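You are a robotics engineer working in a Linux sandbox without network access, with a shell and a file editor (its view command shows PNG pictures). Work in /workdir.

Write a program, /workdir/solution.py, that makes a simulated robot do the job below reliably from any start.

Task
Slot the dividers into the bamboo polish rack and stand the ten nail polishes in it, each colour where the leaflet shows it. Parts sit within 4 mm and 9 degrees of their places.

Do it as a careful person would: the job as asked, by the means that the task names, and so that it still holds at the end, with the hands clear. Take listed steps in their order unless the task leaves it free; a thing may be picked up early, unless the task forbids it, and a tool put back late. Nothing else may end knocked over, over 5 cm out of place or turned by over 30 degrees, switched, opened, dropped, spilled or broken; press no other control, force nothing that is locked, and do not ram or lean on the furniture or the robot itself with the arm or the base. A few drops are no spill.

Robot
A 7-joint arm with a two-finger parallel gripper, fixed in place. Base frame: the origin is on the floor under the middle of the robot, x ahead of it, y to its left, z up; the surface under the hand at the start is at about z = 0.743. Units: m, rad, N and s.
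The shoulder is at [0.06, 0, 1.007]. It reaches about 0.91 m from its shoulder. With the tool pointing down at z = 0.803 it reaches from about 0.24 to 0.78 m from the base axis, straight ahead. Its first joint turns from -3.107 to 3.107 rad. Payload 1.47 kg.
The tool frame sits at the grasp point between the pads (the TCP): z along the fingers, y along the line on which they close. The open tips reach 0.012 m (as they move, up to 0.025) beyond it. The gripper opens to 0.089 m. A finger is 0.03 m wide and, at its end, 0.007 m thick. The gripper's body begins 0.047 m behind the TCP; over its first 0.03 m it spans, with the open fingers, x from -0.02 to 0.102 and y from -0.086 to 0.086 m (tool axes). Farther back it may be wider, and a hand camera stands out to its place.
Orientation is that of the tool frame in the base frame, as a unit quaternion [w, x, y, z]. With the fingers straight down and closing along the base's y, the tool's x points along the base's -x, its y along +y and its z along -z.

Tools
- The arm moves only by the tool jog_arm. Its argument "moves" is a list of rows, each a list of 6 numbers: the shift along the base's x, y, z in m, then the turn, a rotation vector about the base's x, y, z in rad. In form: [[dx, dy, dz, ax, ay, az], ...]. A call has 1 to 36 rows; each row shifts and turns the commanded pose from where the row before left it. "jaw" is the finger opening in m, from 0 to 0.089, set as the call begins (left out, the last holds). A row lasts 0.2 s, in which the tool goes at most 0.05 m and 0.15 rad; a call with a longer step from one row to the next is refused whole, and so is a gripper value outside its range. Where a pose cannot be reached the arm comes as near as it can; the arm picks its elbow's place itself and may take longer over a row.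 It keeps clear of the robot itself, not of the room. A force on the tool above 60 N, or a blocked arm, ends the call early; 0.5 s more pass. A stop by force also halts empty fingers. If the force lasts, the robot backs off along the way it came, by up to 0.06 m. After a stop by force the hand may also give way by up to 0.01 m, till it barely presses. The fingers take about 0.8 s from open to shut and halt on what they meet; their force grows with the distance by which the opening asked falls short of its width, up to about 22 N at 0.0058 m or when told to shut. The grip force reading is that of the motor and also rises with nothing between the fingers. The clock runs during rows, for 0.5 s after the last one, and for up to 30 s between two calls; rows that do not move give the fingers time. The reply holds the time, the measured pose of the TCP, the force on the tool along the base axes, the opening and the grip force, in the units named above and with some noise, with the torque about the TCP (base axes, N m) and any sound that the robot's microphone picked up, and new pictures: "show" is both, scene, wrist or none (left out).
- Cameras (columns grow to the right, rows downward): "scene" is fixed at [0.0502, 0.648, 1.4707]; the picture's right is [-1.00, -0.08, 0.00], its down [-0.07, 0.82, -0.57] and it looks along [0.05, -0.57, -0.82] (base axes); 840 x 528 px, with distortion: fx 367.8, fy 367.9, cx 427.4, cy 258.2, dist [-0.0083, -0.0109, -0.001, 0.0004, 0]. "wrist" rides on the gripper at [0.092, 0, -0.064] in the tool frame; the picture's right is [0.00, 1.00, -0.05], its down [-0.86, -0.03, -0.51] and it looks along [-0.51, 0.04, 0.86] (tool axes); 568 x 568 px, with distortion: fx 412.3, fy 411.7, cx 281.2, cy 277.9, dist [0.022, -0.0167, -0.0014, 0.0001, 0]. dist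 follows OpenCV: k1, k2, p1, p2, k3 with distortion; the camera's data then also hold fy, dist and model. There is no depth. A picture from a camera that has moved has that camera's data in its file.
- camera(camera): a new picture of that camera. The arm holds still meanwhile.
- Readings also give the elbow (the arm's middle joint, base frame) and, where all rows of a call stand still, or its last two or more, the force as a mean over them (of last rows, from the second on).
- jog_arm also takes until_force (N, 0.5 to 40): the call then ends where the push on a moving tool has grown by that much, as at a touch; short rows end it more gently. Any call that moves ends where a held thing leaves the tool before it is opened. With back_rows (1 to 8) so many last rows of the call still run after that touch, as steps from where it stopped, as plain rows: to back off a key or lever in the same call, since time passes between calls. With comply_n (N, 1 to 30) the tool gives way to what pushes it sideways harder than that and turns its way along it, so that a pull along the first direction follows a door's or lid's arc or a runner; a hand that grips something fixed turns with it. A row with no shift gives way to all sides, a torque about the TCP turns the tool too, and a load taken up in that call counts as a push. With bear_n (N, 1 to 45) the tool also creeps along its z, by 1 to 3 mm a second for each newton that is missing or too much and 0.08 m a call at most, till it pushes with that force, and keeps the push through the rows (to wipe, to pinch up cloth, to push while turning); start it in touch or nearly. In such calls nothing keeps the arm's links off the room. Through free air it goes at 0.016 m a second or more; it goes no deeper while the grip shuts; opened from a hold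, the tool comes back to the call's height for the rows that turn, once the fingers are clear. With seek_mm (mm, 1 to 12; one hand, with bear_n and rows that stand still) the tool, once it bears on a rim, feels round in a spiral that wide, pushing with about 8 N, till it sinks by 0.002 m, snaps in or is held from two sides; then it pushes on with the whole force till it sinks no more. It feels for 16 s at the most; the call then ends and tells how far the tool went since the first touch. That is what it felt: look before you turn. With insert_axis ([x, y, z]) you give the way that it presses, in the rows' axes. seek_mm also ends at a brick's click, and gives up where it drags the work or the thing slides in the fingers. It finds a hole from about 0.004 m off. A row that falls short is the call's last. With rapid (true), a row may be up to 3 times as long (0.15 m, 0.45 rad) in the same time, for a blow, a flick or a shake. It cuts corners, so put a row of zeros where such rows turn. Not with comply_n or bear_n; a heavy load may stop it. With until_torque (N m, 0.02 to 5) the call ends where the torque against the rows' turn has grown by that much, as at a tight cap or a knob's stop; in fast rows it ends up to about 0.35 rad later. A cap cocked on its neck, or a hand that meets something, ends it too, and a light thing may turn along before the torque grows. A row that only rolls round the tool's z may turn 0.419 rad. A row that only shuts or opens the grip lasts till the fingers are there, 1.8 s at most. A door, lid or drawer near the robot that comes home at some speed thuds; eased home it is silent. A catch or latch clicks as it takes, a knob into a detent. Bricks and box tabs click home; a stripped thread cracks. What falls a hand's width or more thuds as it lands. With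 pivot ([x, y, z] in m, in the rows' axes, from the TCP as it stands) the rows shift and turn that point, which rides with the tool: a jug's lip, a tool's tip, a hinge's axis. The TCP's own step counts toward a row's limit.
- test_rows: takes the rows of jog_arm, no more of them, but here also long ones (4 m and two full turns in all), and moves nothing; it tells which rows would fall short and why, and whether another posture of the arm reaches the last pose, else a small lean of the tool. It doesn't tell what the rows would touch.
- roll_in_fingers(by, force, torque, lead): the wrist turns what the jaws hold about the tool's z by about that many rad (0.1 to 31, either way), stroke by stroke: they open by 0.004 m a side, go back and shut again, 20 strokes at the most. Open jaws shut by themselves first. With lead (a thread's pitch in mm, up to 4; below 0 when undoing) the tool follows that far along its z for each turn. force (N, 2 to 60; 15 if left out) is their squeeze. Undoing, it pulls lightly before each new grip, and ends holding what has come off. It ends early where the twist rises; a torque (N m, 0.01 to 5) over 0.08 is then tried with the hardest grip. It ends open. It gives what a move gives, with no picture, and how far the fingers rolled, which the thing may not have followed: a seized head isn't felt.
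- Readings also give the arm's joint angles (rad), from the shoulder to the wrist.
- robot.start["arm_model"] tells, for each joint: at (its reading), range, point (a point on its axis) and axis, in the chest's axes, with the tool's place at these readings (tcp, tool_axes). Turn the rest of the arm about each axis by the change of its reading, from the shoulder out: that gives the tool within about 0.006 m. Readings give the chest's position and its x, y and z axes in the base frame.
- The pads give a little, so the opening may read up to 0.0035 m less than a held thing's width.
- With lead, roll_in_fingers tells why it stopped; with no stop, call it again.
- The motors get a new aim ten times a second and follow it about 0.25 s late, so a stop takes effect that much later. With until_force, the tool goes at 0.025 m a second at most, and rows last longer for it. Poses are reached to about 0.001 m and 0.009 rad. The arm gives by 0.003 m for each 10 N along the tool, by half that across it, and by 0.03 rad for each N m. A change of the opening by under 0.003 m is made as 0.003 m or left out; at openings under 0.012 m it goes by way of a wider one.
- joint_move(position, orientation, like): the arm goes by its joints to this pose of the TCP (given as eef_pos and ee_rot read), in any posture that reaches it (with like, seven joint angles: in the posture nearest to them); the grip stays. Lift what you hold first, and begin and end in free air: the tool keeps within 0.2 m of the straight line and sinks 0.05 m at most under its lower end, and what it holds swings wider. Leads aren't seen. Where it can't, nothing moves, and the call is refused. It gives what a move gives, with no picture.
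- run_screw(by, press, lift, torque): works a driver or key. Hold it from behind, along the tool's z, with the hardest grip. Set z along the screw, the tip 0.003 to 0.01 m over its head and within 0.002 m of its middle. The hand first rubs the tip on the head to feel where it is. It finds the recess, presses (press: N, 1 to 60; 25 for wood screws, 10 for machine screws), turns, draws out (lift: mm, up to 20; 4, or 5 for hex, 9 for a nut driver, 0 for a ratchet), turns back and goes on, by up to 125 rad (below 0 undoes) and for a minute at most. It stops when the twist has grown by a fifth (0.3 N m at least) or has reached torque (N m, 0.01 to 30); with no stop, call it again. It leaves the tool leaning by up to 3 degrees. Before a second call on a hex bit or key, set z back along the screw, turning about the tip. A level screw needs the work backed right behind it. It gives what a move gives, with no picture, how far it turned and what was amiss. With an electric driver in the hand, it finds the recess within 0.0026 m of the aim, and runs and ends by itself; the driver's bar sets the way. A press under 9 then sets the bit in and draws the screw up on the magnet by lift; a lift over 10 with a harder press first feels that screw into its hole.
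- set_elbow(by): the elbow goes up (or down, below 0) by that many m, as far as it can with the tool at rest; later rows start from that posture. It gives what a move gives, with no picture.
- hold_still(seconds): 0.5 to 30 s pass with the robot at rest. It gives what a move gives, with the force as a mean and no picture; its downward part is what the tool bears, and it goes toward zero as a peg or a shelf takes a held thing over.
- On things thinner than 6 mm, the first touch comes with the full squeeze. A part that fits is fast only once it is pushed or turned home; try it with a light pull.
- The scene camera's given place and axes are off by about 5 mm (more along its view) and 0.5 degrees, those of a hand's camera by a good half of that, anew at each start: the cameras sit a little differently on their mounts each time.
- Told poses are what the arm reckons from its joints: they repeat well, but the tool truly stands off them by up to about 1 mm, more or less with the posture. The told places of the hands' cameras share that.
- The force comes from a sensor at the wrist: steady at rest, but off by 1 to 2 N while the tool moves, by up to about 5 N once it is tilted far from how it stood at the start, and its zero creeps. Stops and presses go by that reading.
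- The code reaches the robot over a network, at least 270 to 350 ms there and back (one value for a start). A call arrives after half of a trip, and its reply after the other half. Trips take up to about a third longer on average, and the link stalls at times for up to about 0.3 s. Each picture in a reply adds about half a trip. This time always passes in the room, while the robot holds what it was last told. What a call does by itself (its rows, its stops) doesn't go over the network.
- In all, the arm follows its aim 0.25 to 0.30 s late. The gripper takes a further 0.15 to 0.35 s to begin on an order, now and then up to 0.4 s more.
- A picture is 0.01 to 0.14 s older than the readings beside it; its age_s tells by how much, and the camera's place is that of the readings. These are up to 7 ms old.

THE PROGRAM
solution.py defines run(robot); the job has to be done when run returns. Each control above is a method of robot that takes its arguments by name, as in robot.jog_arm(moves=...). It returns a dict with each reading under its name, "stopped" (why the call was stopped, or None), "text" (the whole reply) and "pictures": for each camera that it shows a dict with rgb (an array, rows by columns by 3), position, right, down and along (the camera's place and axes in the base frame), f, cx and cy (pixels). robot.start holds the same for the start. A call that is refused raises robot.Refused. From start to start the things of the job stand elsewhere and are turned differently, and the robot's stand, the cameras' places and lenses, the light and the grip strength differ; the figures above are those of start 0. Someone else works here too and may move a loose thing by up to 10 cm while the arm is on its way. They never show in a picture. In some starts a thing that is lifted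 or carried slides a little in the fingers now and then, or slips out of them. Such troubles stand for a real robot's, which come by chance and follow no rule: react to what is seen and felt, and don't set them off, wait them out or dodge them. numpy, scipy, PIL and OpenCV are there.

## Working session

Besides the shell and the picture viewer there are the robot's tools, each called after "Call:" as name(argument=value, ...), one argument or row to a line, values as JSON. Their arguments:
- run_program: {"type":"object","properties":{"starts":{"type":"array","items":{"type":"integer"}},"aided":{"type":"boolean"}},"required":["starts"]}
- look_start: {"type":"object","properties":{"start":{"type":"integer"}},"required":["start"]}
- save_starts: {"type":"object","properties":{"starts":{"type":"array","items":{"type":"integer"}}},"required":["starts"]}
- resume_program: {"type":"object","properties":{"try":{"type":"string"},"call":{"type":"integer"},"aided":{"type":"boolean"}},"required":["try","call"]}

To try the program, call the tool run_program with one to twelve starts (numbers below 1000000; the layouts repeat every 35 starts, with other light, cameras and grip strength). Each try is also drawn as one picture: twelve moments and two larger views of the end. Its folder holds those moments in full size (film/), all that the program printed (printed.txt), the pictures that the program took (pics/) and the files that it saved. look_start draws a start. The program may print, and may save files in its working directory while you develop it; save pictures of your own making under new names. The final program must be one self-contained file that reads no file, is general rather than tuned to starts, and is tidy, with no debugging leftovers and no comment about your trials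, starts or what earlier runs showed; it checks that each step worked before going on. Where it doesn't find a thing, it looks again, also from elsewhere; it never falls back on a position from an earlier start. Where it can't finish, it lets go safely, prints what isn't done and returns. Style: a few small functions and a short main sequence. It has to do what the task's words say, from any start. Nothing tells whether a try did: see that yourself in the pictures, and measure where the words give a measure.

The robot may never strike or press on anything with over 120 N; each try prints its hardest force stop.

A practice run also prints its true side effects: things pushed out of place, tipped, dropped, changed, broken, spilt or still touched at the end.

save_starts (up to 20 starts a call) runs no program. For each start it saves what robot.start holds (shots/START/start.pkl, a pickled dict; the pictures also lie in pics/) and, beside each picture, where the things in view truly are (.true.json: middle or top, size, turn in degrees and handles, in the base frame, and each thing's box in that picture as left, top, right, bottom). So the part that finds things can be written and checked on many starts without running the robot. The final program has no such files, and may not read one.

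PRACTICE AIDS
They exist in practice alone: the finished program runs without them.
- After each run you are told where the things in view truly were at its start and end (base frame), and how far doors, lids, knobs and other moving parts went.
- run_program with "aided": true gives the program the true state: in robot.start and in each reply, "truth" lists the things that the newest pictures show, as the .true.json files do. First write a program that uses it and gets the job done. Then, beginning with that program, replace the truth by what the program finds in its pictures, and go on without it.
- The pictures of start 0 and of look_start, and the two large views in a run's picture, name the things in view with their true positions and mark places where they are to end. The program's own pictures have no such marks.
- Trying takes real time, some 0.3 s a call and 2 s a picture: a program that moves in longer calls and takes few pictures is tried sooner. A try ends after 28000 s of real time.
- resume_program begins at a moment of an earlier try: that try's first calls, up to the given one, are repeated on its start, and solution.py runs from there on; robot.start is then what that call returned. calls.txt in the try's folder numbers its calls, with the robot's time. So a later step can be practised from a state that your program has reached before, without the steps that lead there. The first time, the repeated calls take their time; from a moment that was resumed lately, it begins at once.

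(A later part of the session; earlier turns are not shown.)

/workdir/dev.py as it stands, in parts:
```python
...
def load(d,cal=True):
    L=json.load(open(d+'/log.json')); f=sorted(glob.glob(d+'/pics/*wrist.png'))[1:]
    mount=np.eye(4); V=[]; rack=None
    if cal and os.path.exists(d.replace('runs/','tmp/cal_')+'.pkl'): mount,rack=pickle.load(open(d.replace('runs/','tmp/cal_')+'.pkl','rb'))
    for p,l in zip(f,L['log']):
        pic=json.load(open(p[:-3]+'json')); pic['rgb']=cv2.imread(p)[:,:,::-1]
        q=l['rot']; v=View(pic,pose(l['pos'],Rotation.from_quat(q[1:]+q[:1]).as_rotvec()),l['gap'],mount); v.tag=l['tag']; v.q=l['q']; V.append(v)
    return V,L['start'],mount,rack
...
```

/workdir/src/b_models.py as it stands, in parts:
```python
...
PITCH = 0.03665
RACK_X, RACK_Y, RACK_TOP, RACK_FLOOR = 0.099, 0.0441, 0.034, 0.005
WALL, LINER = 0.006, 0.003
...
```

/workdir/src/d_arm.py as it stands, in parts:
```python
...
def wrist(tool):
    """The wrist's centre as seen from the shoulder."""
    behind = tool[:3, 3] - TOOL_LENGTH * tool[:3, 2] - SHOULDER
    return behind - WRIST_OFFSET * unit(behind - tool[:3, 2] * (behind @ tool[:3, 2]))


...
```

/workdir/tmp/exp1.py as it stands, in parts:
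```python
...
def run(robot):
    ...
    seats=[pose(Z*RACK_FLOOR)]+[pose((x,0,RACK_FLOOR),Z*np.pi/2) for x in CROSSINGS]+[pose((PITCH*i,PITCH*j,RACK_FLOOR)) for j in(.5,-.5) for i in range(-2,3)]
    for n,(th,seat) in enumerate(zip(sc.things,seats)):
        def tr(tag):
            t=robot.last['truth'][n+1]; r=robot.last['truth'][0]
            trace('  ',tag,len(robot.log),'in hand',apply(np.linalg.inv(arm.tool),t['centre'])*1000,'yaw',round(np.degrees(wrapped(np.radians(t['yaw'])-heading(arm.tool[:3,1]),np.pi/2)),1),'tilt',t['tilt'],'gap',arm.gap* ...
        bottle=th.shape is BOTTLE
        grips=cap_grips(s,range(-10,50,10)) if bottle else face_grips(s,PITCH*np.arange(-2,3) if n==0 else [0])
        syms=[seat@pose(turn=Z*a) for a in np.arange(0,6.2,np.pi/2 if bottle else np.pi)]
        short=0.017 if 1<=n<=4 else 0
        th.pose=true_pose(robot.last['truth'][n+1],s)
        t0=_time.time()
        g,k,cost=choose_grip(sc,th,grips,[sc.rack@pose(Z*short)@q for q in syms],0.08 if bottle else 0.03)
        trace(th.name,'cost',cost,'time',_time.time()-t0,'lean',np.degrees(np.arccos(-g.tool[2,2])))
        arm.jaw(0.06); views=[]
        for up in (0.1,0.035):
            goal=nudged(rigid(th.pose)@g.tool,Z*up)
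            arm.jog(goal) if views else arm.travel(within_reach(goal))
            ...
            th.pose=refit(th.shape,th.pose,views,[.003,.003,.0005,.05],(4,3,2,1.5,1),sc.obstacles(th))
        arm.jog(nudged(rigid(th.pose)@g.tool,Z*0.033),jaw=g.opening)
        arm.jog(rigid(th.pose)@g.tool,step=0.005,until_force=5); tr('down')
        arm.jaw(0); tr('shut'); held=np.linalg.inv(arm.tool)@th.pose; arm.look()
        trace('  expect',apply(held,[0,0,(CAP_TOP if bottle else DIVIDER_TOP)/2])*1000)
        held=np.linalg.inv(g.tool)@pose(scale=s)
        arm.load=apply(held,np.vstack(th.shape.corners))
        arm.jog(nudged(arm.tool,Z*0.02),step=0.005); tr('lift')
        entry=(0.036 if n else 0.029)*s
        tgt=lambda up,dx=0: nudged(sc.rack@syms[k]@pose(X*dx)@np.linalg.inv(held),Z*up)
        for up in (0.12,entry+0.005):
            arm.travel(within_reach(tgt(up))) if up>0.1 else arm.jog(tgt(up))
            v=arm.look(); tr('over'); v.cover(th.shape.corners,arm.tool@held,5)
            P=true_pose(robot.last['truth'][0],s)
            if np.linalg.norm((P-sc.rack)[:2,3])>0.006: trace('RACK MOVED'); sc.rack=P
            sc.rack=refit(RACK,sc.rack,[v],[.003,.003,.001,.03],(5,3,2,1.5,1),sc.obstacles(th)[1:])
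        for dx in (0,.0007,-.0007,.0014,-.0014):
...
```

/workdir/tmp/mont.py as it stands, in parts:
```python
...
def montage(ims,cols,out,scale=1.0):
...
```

```bash
cd /workdir && cut -c1-190 runs/010_start0/trace.txt | head -130
```

```text
[ 1.05 -0.76 -0.32 -8.11 -0.07 -0.97 -1.49  0.52  0.07  6.   -0.24]
long divider cost 0.243 time 0.213 lean 0.0
  fit [ 0.17 -0.2   0.09 -1.77] 0.896
  fit [ 0.19 -0.03 -0.01  0.04] 0.879
   down 24 in hand [-0.84  0.46 29.  ] yaw 0.5 tilt 0 gap 14.4 F [-0.1  0.1  0. ] rack [0.52, 0.317, 0.759] -103.0
   shut 25 in hand [-1.45 -0.48 28.7 ] yaw 0.5 tilt 1 gap 2.9 F [ 0.  -0.1 -0.1] rack [0.52, 0.317, 0.759] -103.0
  expect [-1.06  0.85 28.67]
   lift 27 in hand [-1.6  -0.34 28.8 ] yaw 0.5 tilt 0 gap 2.9 F [ 0.1 -0.2 -0.3] rack [0.52, 0.317, 0.759] -103.0
   over 31 in hand [-0.46 -0.04 29.  ] yaw 0.3 tilt 0 gap 2.9 F [-0.3 -0.2 -0.1] rack [0.52, 0.317, 0.759] -103.0
  fit [-0.28  0.33  0.3  -0.62] 0.686
   over 33 in hand [-1.07 -0.62 28.5 ] yaw 0.2 tilt 0 gap 2.9 F [ 0.3 -0.1  0.2] rack [0.52, 0.317, 0.759] -103.0
  fit [ 0.09 -0.11 -0.17  0.33] 0.67
   ! 35 jog_arm stopped in row 10: the force on the tool changed by as much as was asked; the commanded pose now lies on the row's line, as far along as the tool got {'stopped in row 10': "t
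   in 5.7 35 in hand [-0.78 -0.34 28.7 ] yaw 0.3 tilt 0 gap 2.9 F [ 0.1 -0.2  1.2] rack [0.52, 0.317, 0.759] -103.0
   ! 38 jog_arm stopped in row 12: the force on the tool changed by as much as was asked; the commanded pose now lies on the row's line, as far along as the tool got {'stopped in row 12': "t
   in 5.7 38 in hand [-0.13 -0.18 28.7 ] yaw -0.2 tilt 0 gap 2.9 F [0.1 0.2 1.1] rack [0.52, 0.316, 0.759] -104.0
   ! 41 jog_arm stopped in row 11: the force on the tool changed by as much as was asked; the commanded pose now lies on the row's line, as far along as the tool got {'stopped in row 11': "t
   in 5.5 41 in hand [-0.66 -0.26 28.5 ] yaw -0.2 tilt 0 gap 2.9 F [ 0.  -0.2  0.4] rack [0.521, 0.317, 0.759] -104.0
   ! 44 jog_arm stopped in row 12: the force on the tool changed by as much as was asked; the commanded pose now lies on the row's line, as far along as the tool got {'stopped in row 12': "t
   in 5.4 44 in hand [-0.78  0.07 28.4 ] yaw 0.4 tilt 0 gap 2.9 F [-0.6 -0.6  3.3] rack [0.52, 0.315, 0.759] -103.0
   ! 47 jog_arm stopped in row 12: the force on the tool changed by as much as was asked; the commanded pose now lies on the row's line, as far along as the tool got {'stopped in row 12': "t
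   in 5.4 47 in hand [-1.18 -0.33 28.4 ] yaw 0.4 tilt 0 gap 2.9 F [0.  0.1 0.7] rack [0.521, 0.317, 0.759] -103.0
  final [-1.   -0.23 23.36] 0
short divider cost 1.66 time 0.073 lean 0.0
  fit [-0.63 -0.22  0.14 -9.81] 0.82
  fit [ 0.08  0.17  0.23 -0.44] 0.765
   down 60 in hand [-0.89 -0.11 28.9 ] yaw 0.5 tilt 0 gap 14.4 F [ 0.  -0.2  0.3] rack [0.521, 0.317, 0.759] -103.0
   shut 61 in hand [-0.9   0.03 28.7 ] yaw 0.5 tilt 0 gap 2.9 F [ 0.1 -0.1  0.5] rack [0.521, 0.317, 0.759] -103.0
  expect [-0.5  -0.35 28.38]
   lift 63 in hand [ 0.24  0.02 28.3 ] yaw 0.5 tilt 0 gap 2.9 F [ 0.1 -0.1 -0.4] rack [0.521, 0.317, 0.759] -103.0
   over 67 in hand [-1.26 -0.11 28.9 ] yaw 0.3 tilt 0 gap 2.9 F [ 0.2  0.1 -0.2] rack [0.521, 0.317, 0.759] -103.0
  fit [ 0.41 -0.1  -0.15  0.04] 0.768
   over 69 in hand [-0.85 -0.11 28.5 ] yaw 0.3 tilt 0 gap 2.9 F [ 0.2 -0.2  0. ] rack [0.521, 0.317, 0.759] -103.0
  fit [-0.03  0.34  0.07  0.  ] 0.626
   in 18.4 71 in hand [-0.17 -0.27 28.4 ] yaw 0.3 tilt 0 gap 2.9 F [ 0.  -0.9  2.3] rack [0.521, 0.317, 0.759] -103.0
  final [ 1.    0.3  23.36] 0
short divider cost 1.656 time 0.075 lean 0.0
  fit [ -0.42  -0.22   0.13 -10.42] 0.815
  fit [-0.2   0.33  0.12  0.85] 0.83
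   down 83 in hand [-1.06  0.54 27.9 ] yaw 0.5 tilt 0 gap 15.2 F [-0.1  0.   0.4] rack [0.521, 0.317, 0.759] -103.0
   shut 84 in hand [-1.15  0.41 28.1 ] yaw -0.5 tilt 0 gap 2.9 F [0.2 0.2 0.2] rack [0.521, 0.317, 0.759] -103.0
  expect [-0.6   0.1  27.89]
   lift 86 in hand [-0.57 -0.31 28.1 ] yaw -0.5 tilt 0 gap 2.9 F [0.1 0.1 0.1] rack [0.521, 0.317, 0.759] -103.0
   over 90 in hand [-1.82 -0.49 27.9 ] yaw -0.2 tilt 0 gap 2.9 F [-0.3  0.1  0.3] rack [0.521, 0.317, 0.759] -103.0
  fit [-0.17  0.18  0.02 -0.56] 0.781
   over 92 in hand [-1.45 -0.48 28.4 ] yaw 0.2 tilt 0 gap 2.9 F [ 0.1  0.3 -0.1] rack [0.521, 0.317, 0.759] -103.0
  fit [ 0.21 -0.02  0.21 -0.55] 0.647
   ! 94 jog_arm stopped in row 7: the force on the tool changed by as much as was asked; the commanded pose now lies on the row's line, as far along as the tool got {'stopped in row 7': "the
   in 18.2 94 in hand [-1.29 -0.67 27.4 ] yaw -0.3 tilt 0 gap 2.9 F [-0.1  0.2  0.9] rack [0.52, 0.318, 0.759] -103.0
  final [ 0.08 -0.31 23.36] 0
short divider cost 1.714 time 0.079 lean 0.0
  fit [ 0.12 -0.92  0.14 -9.62] 0.804
  fit [-0.22  0.13  0.28  0.78] 0.816
   down 106 in hand [-0.92  0.07 30.3 ] yaw 0.5 tilt 0 gap 15.2 F [-0.1  0.2  0.2] rack [0.52, 0.318, 0.759] -103.0
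   shut 107 in hand [-0.83  0.2  30.1 ] yaw 0.5 tilt 1 gap 2.9 F [0.  0.3 0.1] rack [0.52, 0.318, 0.759] -103.0
  expect [-1.24 -0.48 29.72]
   lift 109 in hand [-0.7   0.02 29.3 ] yaw 0.5 tilt 0 gap 2.9 F [-0.2  0.   0. ] rack [0.52, 0.318, 0.759] -103.0
   over 113 in hand [-2.22 -0.23 30.4 ] yaw 0.4 tilt 0 gap 2.9 F [-0.1  0.   0.2] rack [0.52, 0.318, 0.759] -103.0
  fit [-0.95  0.09 -0.59  5.37] 0.777
   over 115 in hand [-1.97 -0.52 29.8 ] yaw 0.4 tilt 0 gap 2.9 F [-0.1 -0.5  0.2] rack [0.52, 0.318, 0.759] -103.0
  fit [-0.02 -0.28  0.29 -0.77] 0.653
   in 18.6 117 in hand [-1.43 -0.84 29.5 ] yaw -0.0 tilt 0 gap 2.9 F [-0.2 -1.2  3.4] rack [0.519, 0.318, 0.759] -103.0
  final [ 0.16 -0.69 23.36] 0
short divider cost 1.703 time 0.077 lean 0.0
  fit [ 0.07 -0.49  0.14 -9.67] 0.833
  fit [-0.03  0.1   0.31  0.31] 0.81
   down 129 in hand [ 0.41 -0.45 28.3 ] yaw 0.5 tilt 0 gap 14.4 F [0.  0.  0.2] rack [0.519, 0.318, 0.759] -103.0
   shut 130 in hand [-0.31  0.25 28.3 ] yaw 0.5 tilt 0 gap 2.9 F [ 0.1 -0.1  0.3] rack [0.519, 0.318, 0.759] -103.0
  expect [ 0.19 -0.66 27.89]
   lift 132 in hand [-0.28  0.61 28.5 ] yaw 0.5 tilt 0 gap 2.9 F [0.  0.1 0. ] rack [0.519, 0.318, 0.759] -103.0
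   over 136 in hand [-0.44 -0.1  28.3 ] yaw -0.3 tilt 0 gap 2.9 F [0.1 0.  0.2] rack [0.519, 0.318, 0.759] -103.0
  fit [-0.74  0.72 -0.37 -2.23] 0.763
   over 138 in hand [-1.69 -0.22 28.7 ] yaw 0.2 tilt 0 gap 2.9 F [0.1 0.  0.6] rack [0.519, 0.318, 0.759] -103.0
  fit [-0.01  0.17  0.5  -0.85] 0.656
   in 18.5 140 in hand [-0.21 -1.13 28.5 ] yaw -0.3 tilt 0 gap 2.9 F [ 0.  -0.3  2.3] rack [0.519, 0.318, 0.759] -104.0
  final [ 0.97 -0.05 23.36] 2
purple nail polish cost 0.004 time 0.289 lean 0.0
  fit [-0.18 -0.75 -0.26 -0.72] 0.723
  fit [-0.18  0.09 -0.16 -0.27] 0.649
   down 151 in hand [ 0.47 -0.49 38.5 ] yaw 30.1 tilt 0 gap 26.4 F [0.1 0.  0.4] rack [0.519, 0.318, 0.759] -104.0
   shut 152 in hand [ 0.47 -0.49 38.4 ] yaw 30.1 tilt 0 gap 14.4 F [ 0.2 -0.1  0.6] rack [0.519, 0.318, 0.759] -104.0
  expect [-0.04  0.08 39.1 ]
   lift 154 in hand [ 0.78 -0.52 38.4 ] yaw 30.1 tilt 0 gap 14.4 F [ 0.1  0.2 -0.5] rack [0.519, 0.318, 0.759] -104.0
   over 158 in hand [-0.03 -1.58 37.1 ] yaw 29.5 tilt 0 gap 14.4 F [-0.1 -0.3 -0.3] rack [0.519, 0.318, 0.759] -104.0
  fit [-0.25 -0.33 -0.52 -5.24] 0.736
   over 160 in hand [ 1.03 -0.41 38.5 ] yaw 29.5 tilt 0 gap 14.4 F [-0.2 -0.1  0. ] rack [0.519, 0.318, 0.759] -104.0
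  fit [0.05 0.17 0.27 1.63] 0.742
   ! 162 jog_arm stopped in row 14: the force on the tool changed by as much as was asked; the commanded pose now lies on the row's line, as far along as the tool got {'stopped in row 14': "
   in 5.0 162 in hand [ 0.55 -0.64 38.6 ] yaw 29.5 tilt 0 gap 14.4 F [ 0.  -0.1  0.5] rack [0.519, 0.318, 0.759] -104.0
  final [-1.48  0.23 43.99] 0
black nail polish cost 0.017 time 0.299 lean 0.0
  fit [-0.46 -0.53 -0.25  8.91] 0.668
  fit [-0.24  0.21 -0.56  1.6 ] 0.6
   down 173 in hand [ 1.2  -0.13 37.6 ] yaw 29.2 tilt 0 gap 26.4 F [-0.1  0.1  0.4] rack [0.519, 0.318, 0.759] -104.0
   shut 174 in hand [ 0.98 -1.03 37.9 ] yaw 29.2 tilt 0 gap 14.4 F [-0.2  0.   0.5] rack [0.519, 0.318, 0.759] -104.0
  expect [ 0.46  0.36 38.99]
   lift 176 in hand [ 0.78 -0.2  38.3 ] yaw 29.2 tilt 0 gap 14.4 F [-0.2  0.3 -0.5] rack [0.519, 0.318, 0.759] -104.0
   over 180 in hand [ 0.69 -0.83 38.6 ] yaw 29.3 tilt 0 gap 14.4 F [ 0.1  0.3 -0.3] rack [0.519, 0.318, 0.759] -104.0
  fit [-0.24 -0.16 -0.29 -0.37] 0.718
   over 182 in hand [ 0.95 -0.73 37.7 ] yaw 28.9 tilt 0 gap 14.4 F [-0.1  0.3 -0.2] rack [0.519, 0.318, 0.759] -104.0
  fit [0.18 0.27 0.35 0.13] 0.741
   ! 184 jog_arm stopped in row 14: the force on the tool changed by as much as was asked; the commanded pose now lies on the row's line, as far along as the tool got {'stopped in row 14': "
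   in 4.7 184 in hand [ 0.97 -0.63 38.41] yaw 28.8 tilt 0 gap 14.4 F [-0.3  0.2  0.5] rack [0.519, 0.318, 0.759] -104.0
  final [ 0.14  0.21 43.99] 0
pink nail polish cost 0.242 time 0.271 lean 10.0
  fit [-0.47 -0.02 -0.04  9.9 ] 0.837
  fit [ 0.06  0.06 -0.17 -2.43] 0.807
   down 195 in hand [-4.42  0.22 38.51] yaw 14.7 tilt 0 gap 26.4 F [-0.1 -0.1  0.4] rack [0.519, 0.318, 0.759] -104.0
   shut 196 in hand [-4.5 -1.1 38.2] yaw 14.7 tilt 0 gap 14.4 F [ 0.  -0.2  0.4] rack [0.519, 0.318, 0.759] -104.0
  expect [-4.77 -0.08 38.65]
   lift 198 in hand [-4.56 -0.78 38.39] yaw 14.7 tilt 0 gap 14.4 F [-0.1 -0.1 -0.7] rack [0.519, 0.318, 0.759] -104.0
   over 202 in hand [-4.46 -0.03 38.31] yaw 14.7 tilt 0 gap 14.4 F [-0.1  0.1  0. ] rack [0.519, 0.318, 0.759] -104.0
  fit [0.11 0.16 0.23 0.39] 0.762
   over 204 in hand [-4.42 -0.79 39.01] yaw 14.6 tilt 0 gap 14.4 F [-0.2  0.1  0.2] rack [0.519, 0.318, 0.759] -104.0
  fit [-0.02 -0.09 -0.05  0.14] 0.765
   ! 206 jog_arm stopped in row 14: the force on the tool changed by as much as was asked; the commanded pose now lies on the row's line, as far along as the tool got {'stopped in row 14': "
   in 5.6 206 in hand [-4.7  -0.4  39.09] yaw 14.7 tilt 0 gap 14.4 F [-0.1  0.2  1.2] rack [0.519, 0.318, 0.759] -104.0
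   ! 209 jog_arm stopped in row 14: the force on the tool changed by as much as was asked; the commanded pose now lies on the row's line, as far along as the tool got {'stopped in row 14': "
   in 5.6 209 in hand [-4.79 -0.38 39.07] yaw 14.7 tilt 0 gap 14.4 F [-0.1  0.3  1.4] rack [0.519, 0.318, 0.759] -104.0
   ! 212 jog_arm stopped in row 14: the force on the tool changed by as much as was asked; the commanded pose now lies on the row's line, as far along as the tool got {'stopped in row 14': "
   in 5.5 212 in hand [-3.95 -0.72 39.12] yaw 14.7 tilt 0 gap 14.4 F [-0.1  0.4  1. ] rack [0.519, 0.318, 0.759] -104.0
   ! 215 jog_arm stopped in row 13: the force on the tool changed by as much as was asked; the commanded pose now lies on the row's line, as far along as the tool got {'stopped in row 13': "
   in 5.6 215 in hand [-4.56 -0.16 39.11] yaw 14.7 tilt 0 gap 14.4 F [-0.7  0.7  1. ] rack [0.519, 0.318, 0.759] -104.0
   ! 218 jog_arm stopped in row 14: the force on the tool changed by as much as was asked; the commanded pose now lies on the row's line, as far along as the tool got {'stopped in row 14': "
   in 5.7 218 in hand [-4.13 -0.3  38.28] yaw 14.6 tilt 0 gap 14.4 F [-0.2  0.2  0.7] rack [0.519, 0.318, 0.759] -104.0
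  final [ 0.76 -0.07 43.99] 0
blue nail polish cost 0.076 time 0.312 lean 0.0
  fit [ -0.36  -0.    -0.25 -32.55] 0.759
  fit [-0.1  -0.03  0.04  0.76] 0.707
   down 230 in hand [ 0.62  0.39 38.4 ] yaw 17.0 tilt 0 gap 26.4 F [0.  0.2 0.5] rack [0.519, 0.318, 0.759] -104.0
```

View /workdir/runs/010_start0/film.png

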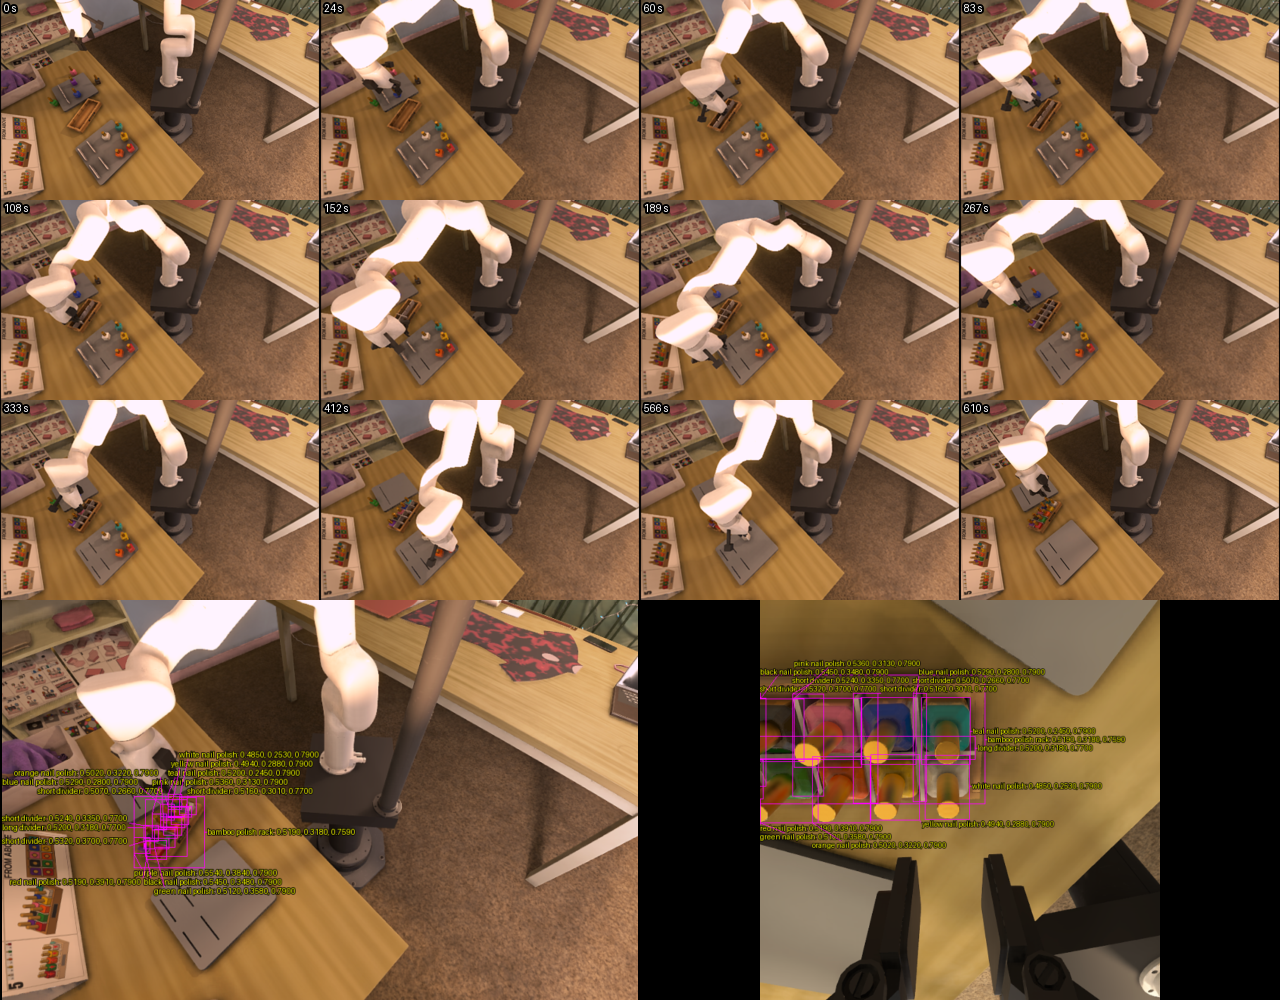

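```bash
cd /workdir && grep -c . runs/010_start13/trace.txt; grep -E "MOVED|final| in [0-9-]" runs/010_start13/trace.txt | cut -c1-60 | awk '{printf "%s | ", $0} END{print ""}' | sed 's/in hand[^|]*//g'; grep MOVED runs/010_start0/trace.txt; ls runs/010_start0/pics | grep png | tr '\n' ' ' | cut -c1-900; cat tmp/mont.py; python3 - <<'E'
import json
L=json.load(open('/workdir/runs/010_start0/calls.json'))['log']
print({k:v for k,v in L[34].items() if k!='truth'})
E
```

```text
215
   in 4.7 35 |   final [-0.   -0.   22.56] 0 |    in 18.0 58 |   final [ 0.92 -0.42 22.56] 0 |    in 17.5 81 |   final [-0.09  0.17 22.56] 0 |    in 17.8 104 |   final [ 1.17 -0.04 22.56] 0 |    in 17.7 127 |   final [ 0.15  0.55 22.56] 0 |    in 3.7 149 |   final [-0.78 -0.2  44.17] 0 |    in 3.9 171 |   final [-1.64  0.93 44.17] 0 |    in 3.8 193 |   final [ 0.04 -0.9  44.17] 0 |    in 3.7 215 |   final [-0.69 -0.84 44.17] 0 |    in 4.1 237 |   final [ 0.73 -0.53 44.17] 0 |    in 3.2 259 |   final [-1.93  1.47 44.17] 0 |    in 3.8 281 |   final [-0.38  0.71 44.17] 0 |    in 3.6 303 |   final [ 0.09 -0.17 44.17] 0 |    in 5.4 325 |    in 5.3 328 |    in 5.2 331 |    in 5.3 334 |    in 5.1 337 |   final [-0.5  -1.19 44.17] 0 |    in 4.7 360 |   final [-0.29  0.07 44.17] 0 | 
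000_scene.png 000_wrist.png 002_wrist.png 005_wrist.png 007_wrist.png 010_wrist.png 012_wrist.png 015_wrist.png 017_wrist.png 020_wrist.png 025_wrist.png 027_wrist.png 032_wrist.png 039_wrist.png 041_wrist.png 045_wrist.png 049_wrist.png 053_wrist.png 057_wrist.png 061_wrist.png 062_wrist.png 065_wrist.png 070_wrist.png 072_wrist.png 078_wrist.png 084_wrist.png 086_wrist.png 090_wrist.png 093_wrist.png 098_wrist.png 101_wrist.png 105_wrist.png 112_wrist.png 114_wrist.png 117_wrist.png 121_wrist.png 126_wrist.png 128_wrist.png 133_wrist.png 139_wrist.png 141_wrist.png 144_wrist.png 148_wrist.png 152_wrist.png 155_wrist.png 159_wrist.png 165_wrist.png 167_wrist.png 170_wrist.png 173_wrist.png 177_wrist.png 179_wrist.png 184_wrist.png 189_wrist.png 191_wrist.png 195_wrist.png 198_wrist.png 201_wrist.png 204_wrist.png 208_wrist.png 214_wrist.png 216_wrist.png 219_wrist.png 222_wrist.png 226_
import sys,cv2,numpy as np
def montage(ims,cols,out,scale=1.0):
    h=max(i.shape[0] for i in ims); w=max(i.shape[1] for i in ims)
    rows=(len(ims)+cols-1)//cols
    M=np.zeros((rows*h,cols*w,3),np.uint8)
    for k,i in enumerate(ims):
        if i.ndim==2: i=np.dstack([i]*3)
        M[k//cols*h:k//cols*h+i.shape[0],k%cols*w:k%cols*w+i.shape[1]]=i
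    if scale!=1: M=cv2.resize(M,None,fx=scale,fy=scale,interpolation=cv2.INTER_AREA if scale<1 else cv2.INTER_CUBIC)
    cv2.imwrite(out,M)
if __name__=='__main__':
    montage([cv2.imread(f) for f in sys.argv[4:]],int(sys.argv[2]),sys.argv[1],float(sys.argv[3]))
{'call': 'jog_arm', 'args': {'until_force': 4}, 'rows': 11, 'pic': False, 'stopped': "stopped in row 10: the force on the tool changed by as much as was asked; the commanded pose now lies on the row's line, as far along as the tool got", 'time_s': 53.9, 'eef_pos': [0.5205, 0.3166, 0.7987], 'ee_rot': [-0.001, 0.784, 0.62, 0.001], 'ft_force': [0.1, -0.2, 1.2], 'moment': [-0.1, 0.07, 0.0], 'finger_gap': 0.0029, 'grip_force': 18.9, 'joint angles': [0.579, 0.508, 0.026, 1.864, -0.017, 0.768, -0.724], 'elbow': [0.2169, 0.1041, 1.237], "joints allow a turn about the tool's z of": [4.363, -2.967], 'chest position': [0.0001, -0.0001, 1.0072], 'chest axes': [[1.0, 0.0, 0.0], [0.0, 1.0, 0.0], [0.0, 0.0, 1.0]], 'stopped in row 10': "the force on the tool changed by as much as was asked; the commanded pose now lies on the row's line, as far along as the tool got"}
```

```bash
cd /workdir && python3 - <<'E'
import sys,glob,cv2
sys.path.insert(0,'tmp')
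from mont import montage
f=sorted(glob.glob('runs/010_start0/pics/*wrist.png'))
idx=[9,10,11,12,13,19,20,21,22,23,24,25,26,27,48,49,50,51,52,53]
montage([cv2.imread(f[i]) for i in idx],5,'tmp/m.jpg',0.62)
E
```

```text
(no output)
```

View /workdir/tmp/m.jpg

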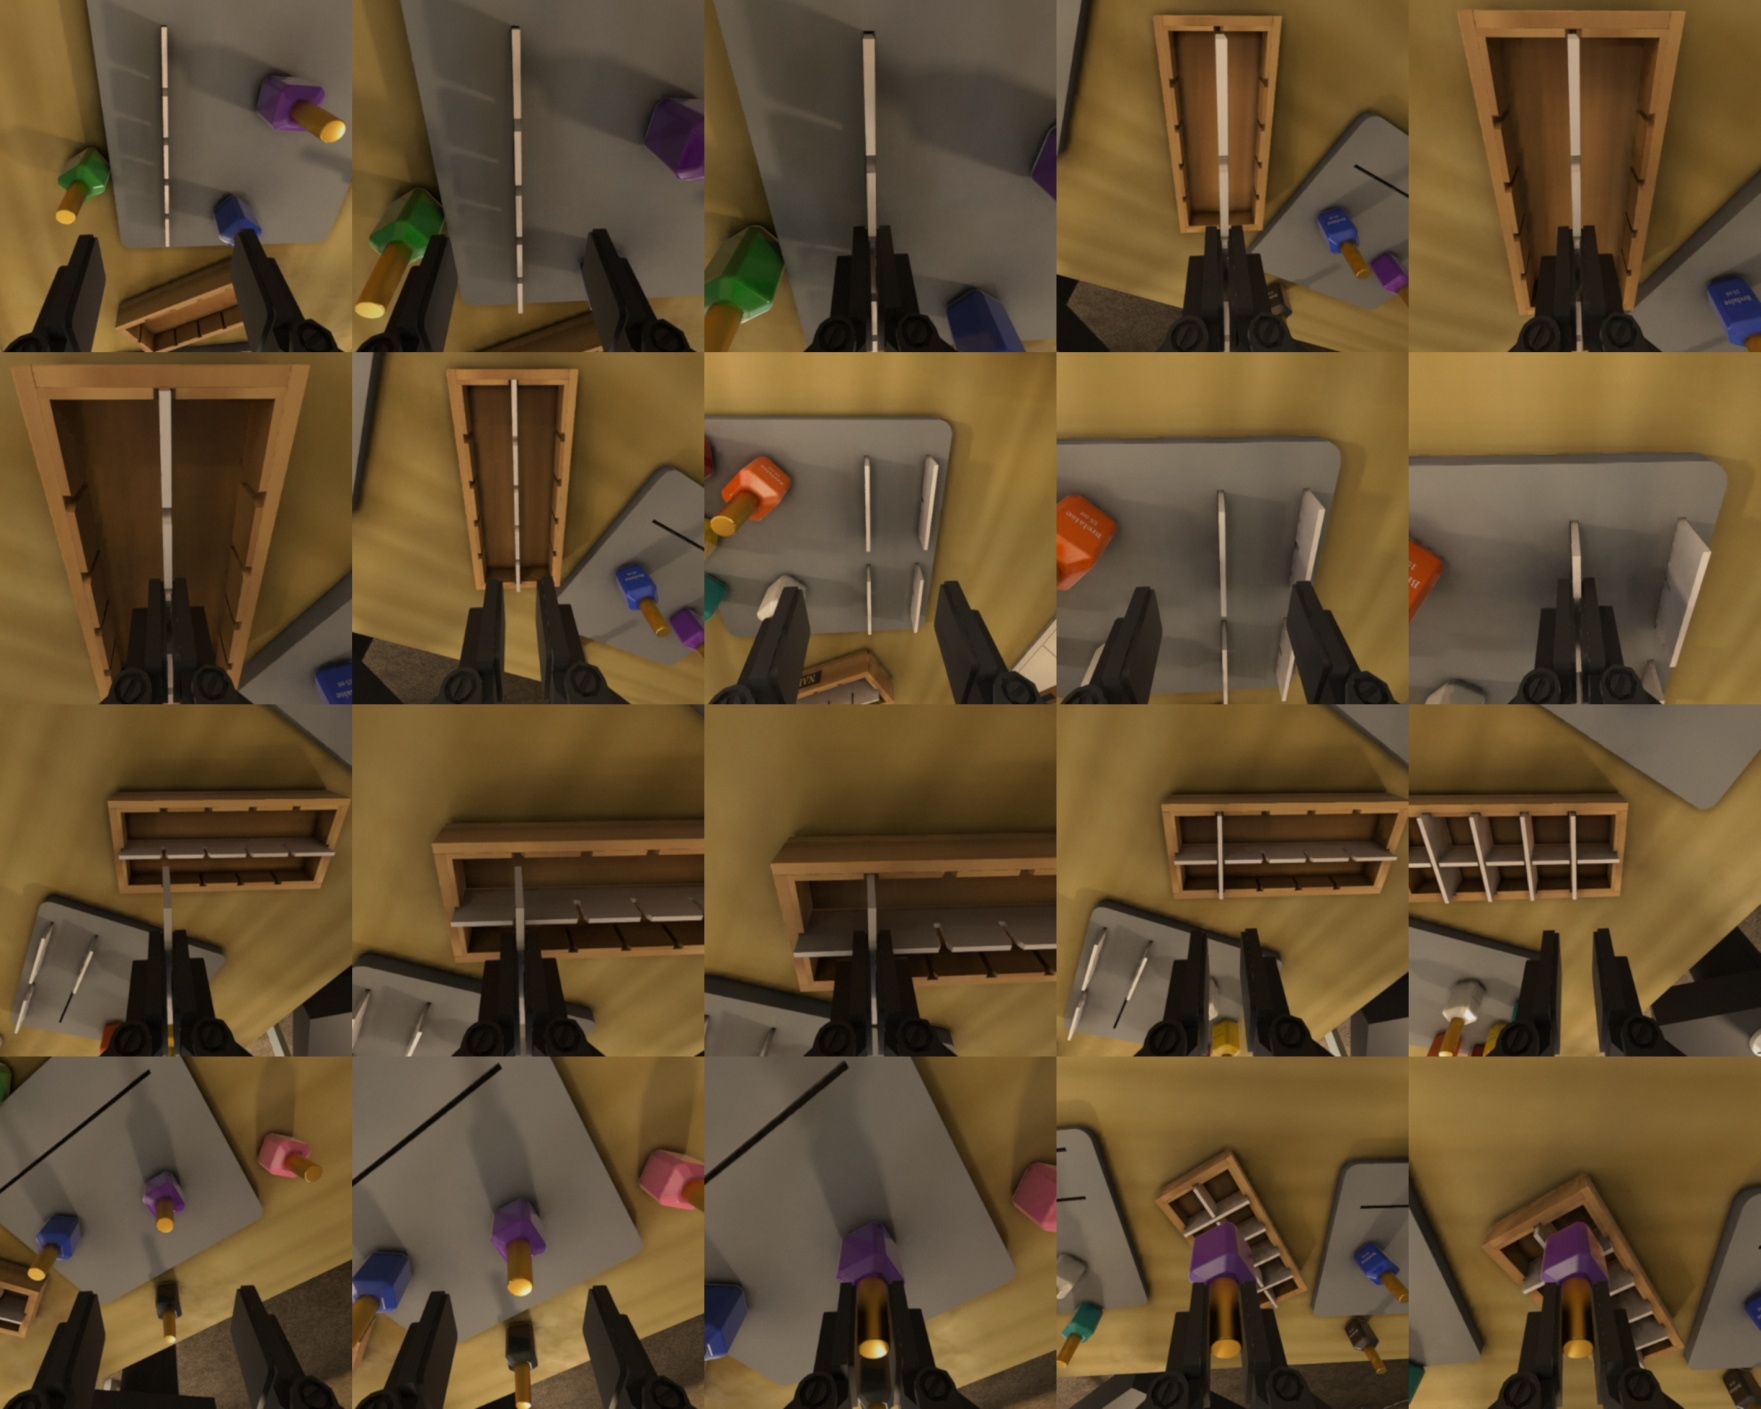

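```bash
cd /workdir && sed -i 's/0.099, 0.0441, 0.034, 0.005/0.099, 0.0441, 0.034, 0.010/' src/b_models.py && sed -i 's/entry=(0.036 if n else 0.029)\*s/entry=(0.036 if n else 0.024)*s/; s/short=0.017 if/short=0.016 if/' tmp/exp1.py
cat src/[a-d]_*.py src/f_plan.py tmp/exp1.py src/z_log.py > solution.py; python3 -c "import solution; print('ok')"; python3 -c "
for s in (105,106,107,110,112,114,116,119,120,122): print(s,s%35,end='; ')"
```

```text
ok
105 0; 106 1; 107 2; 110 5; 112 7; 114 9; 116 11; 119 14; 120 15; 122 17; 
```

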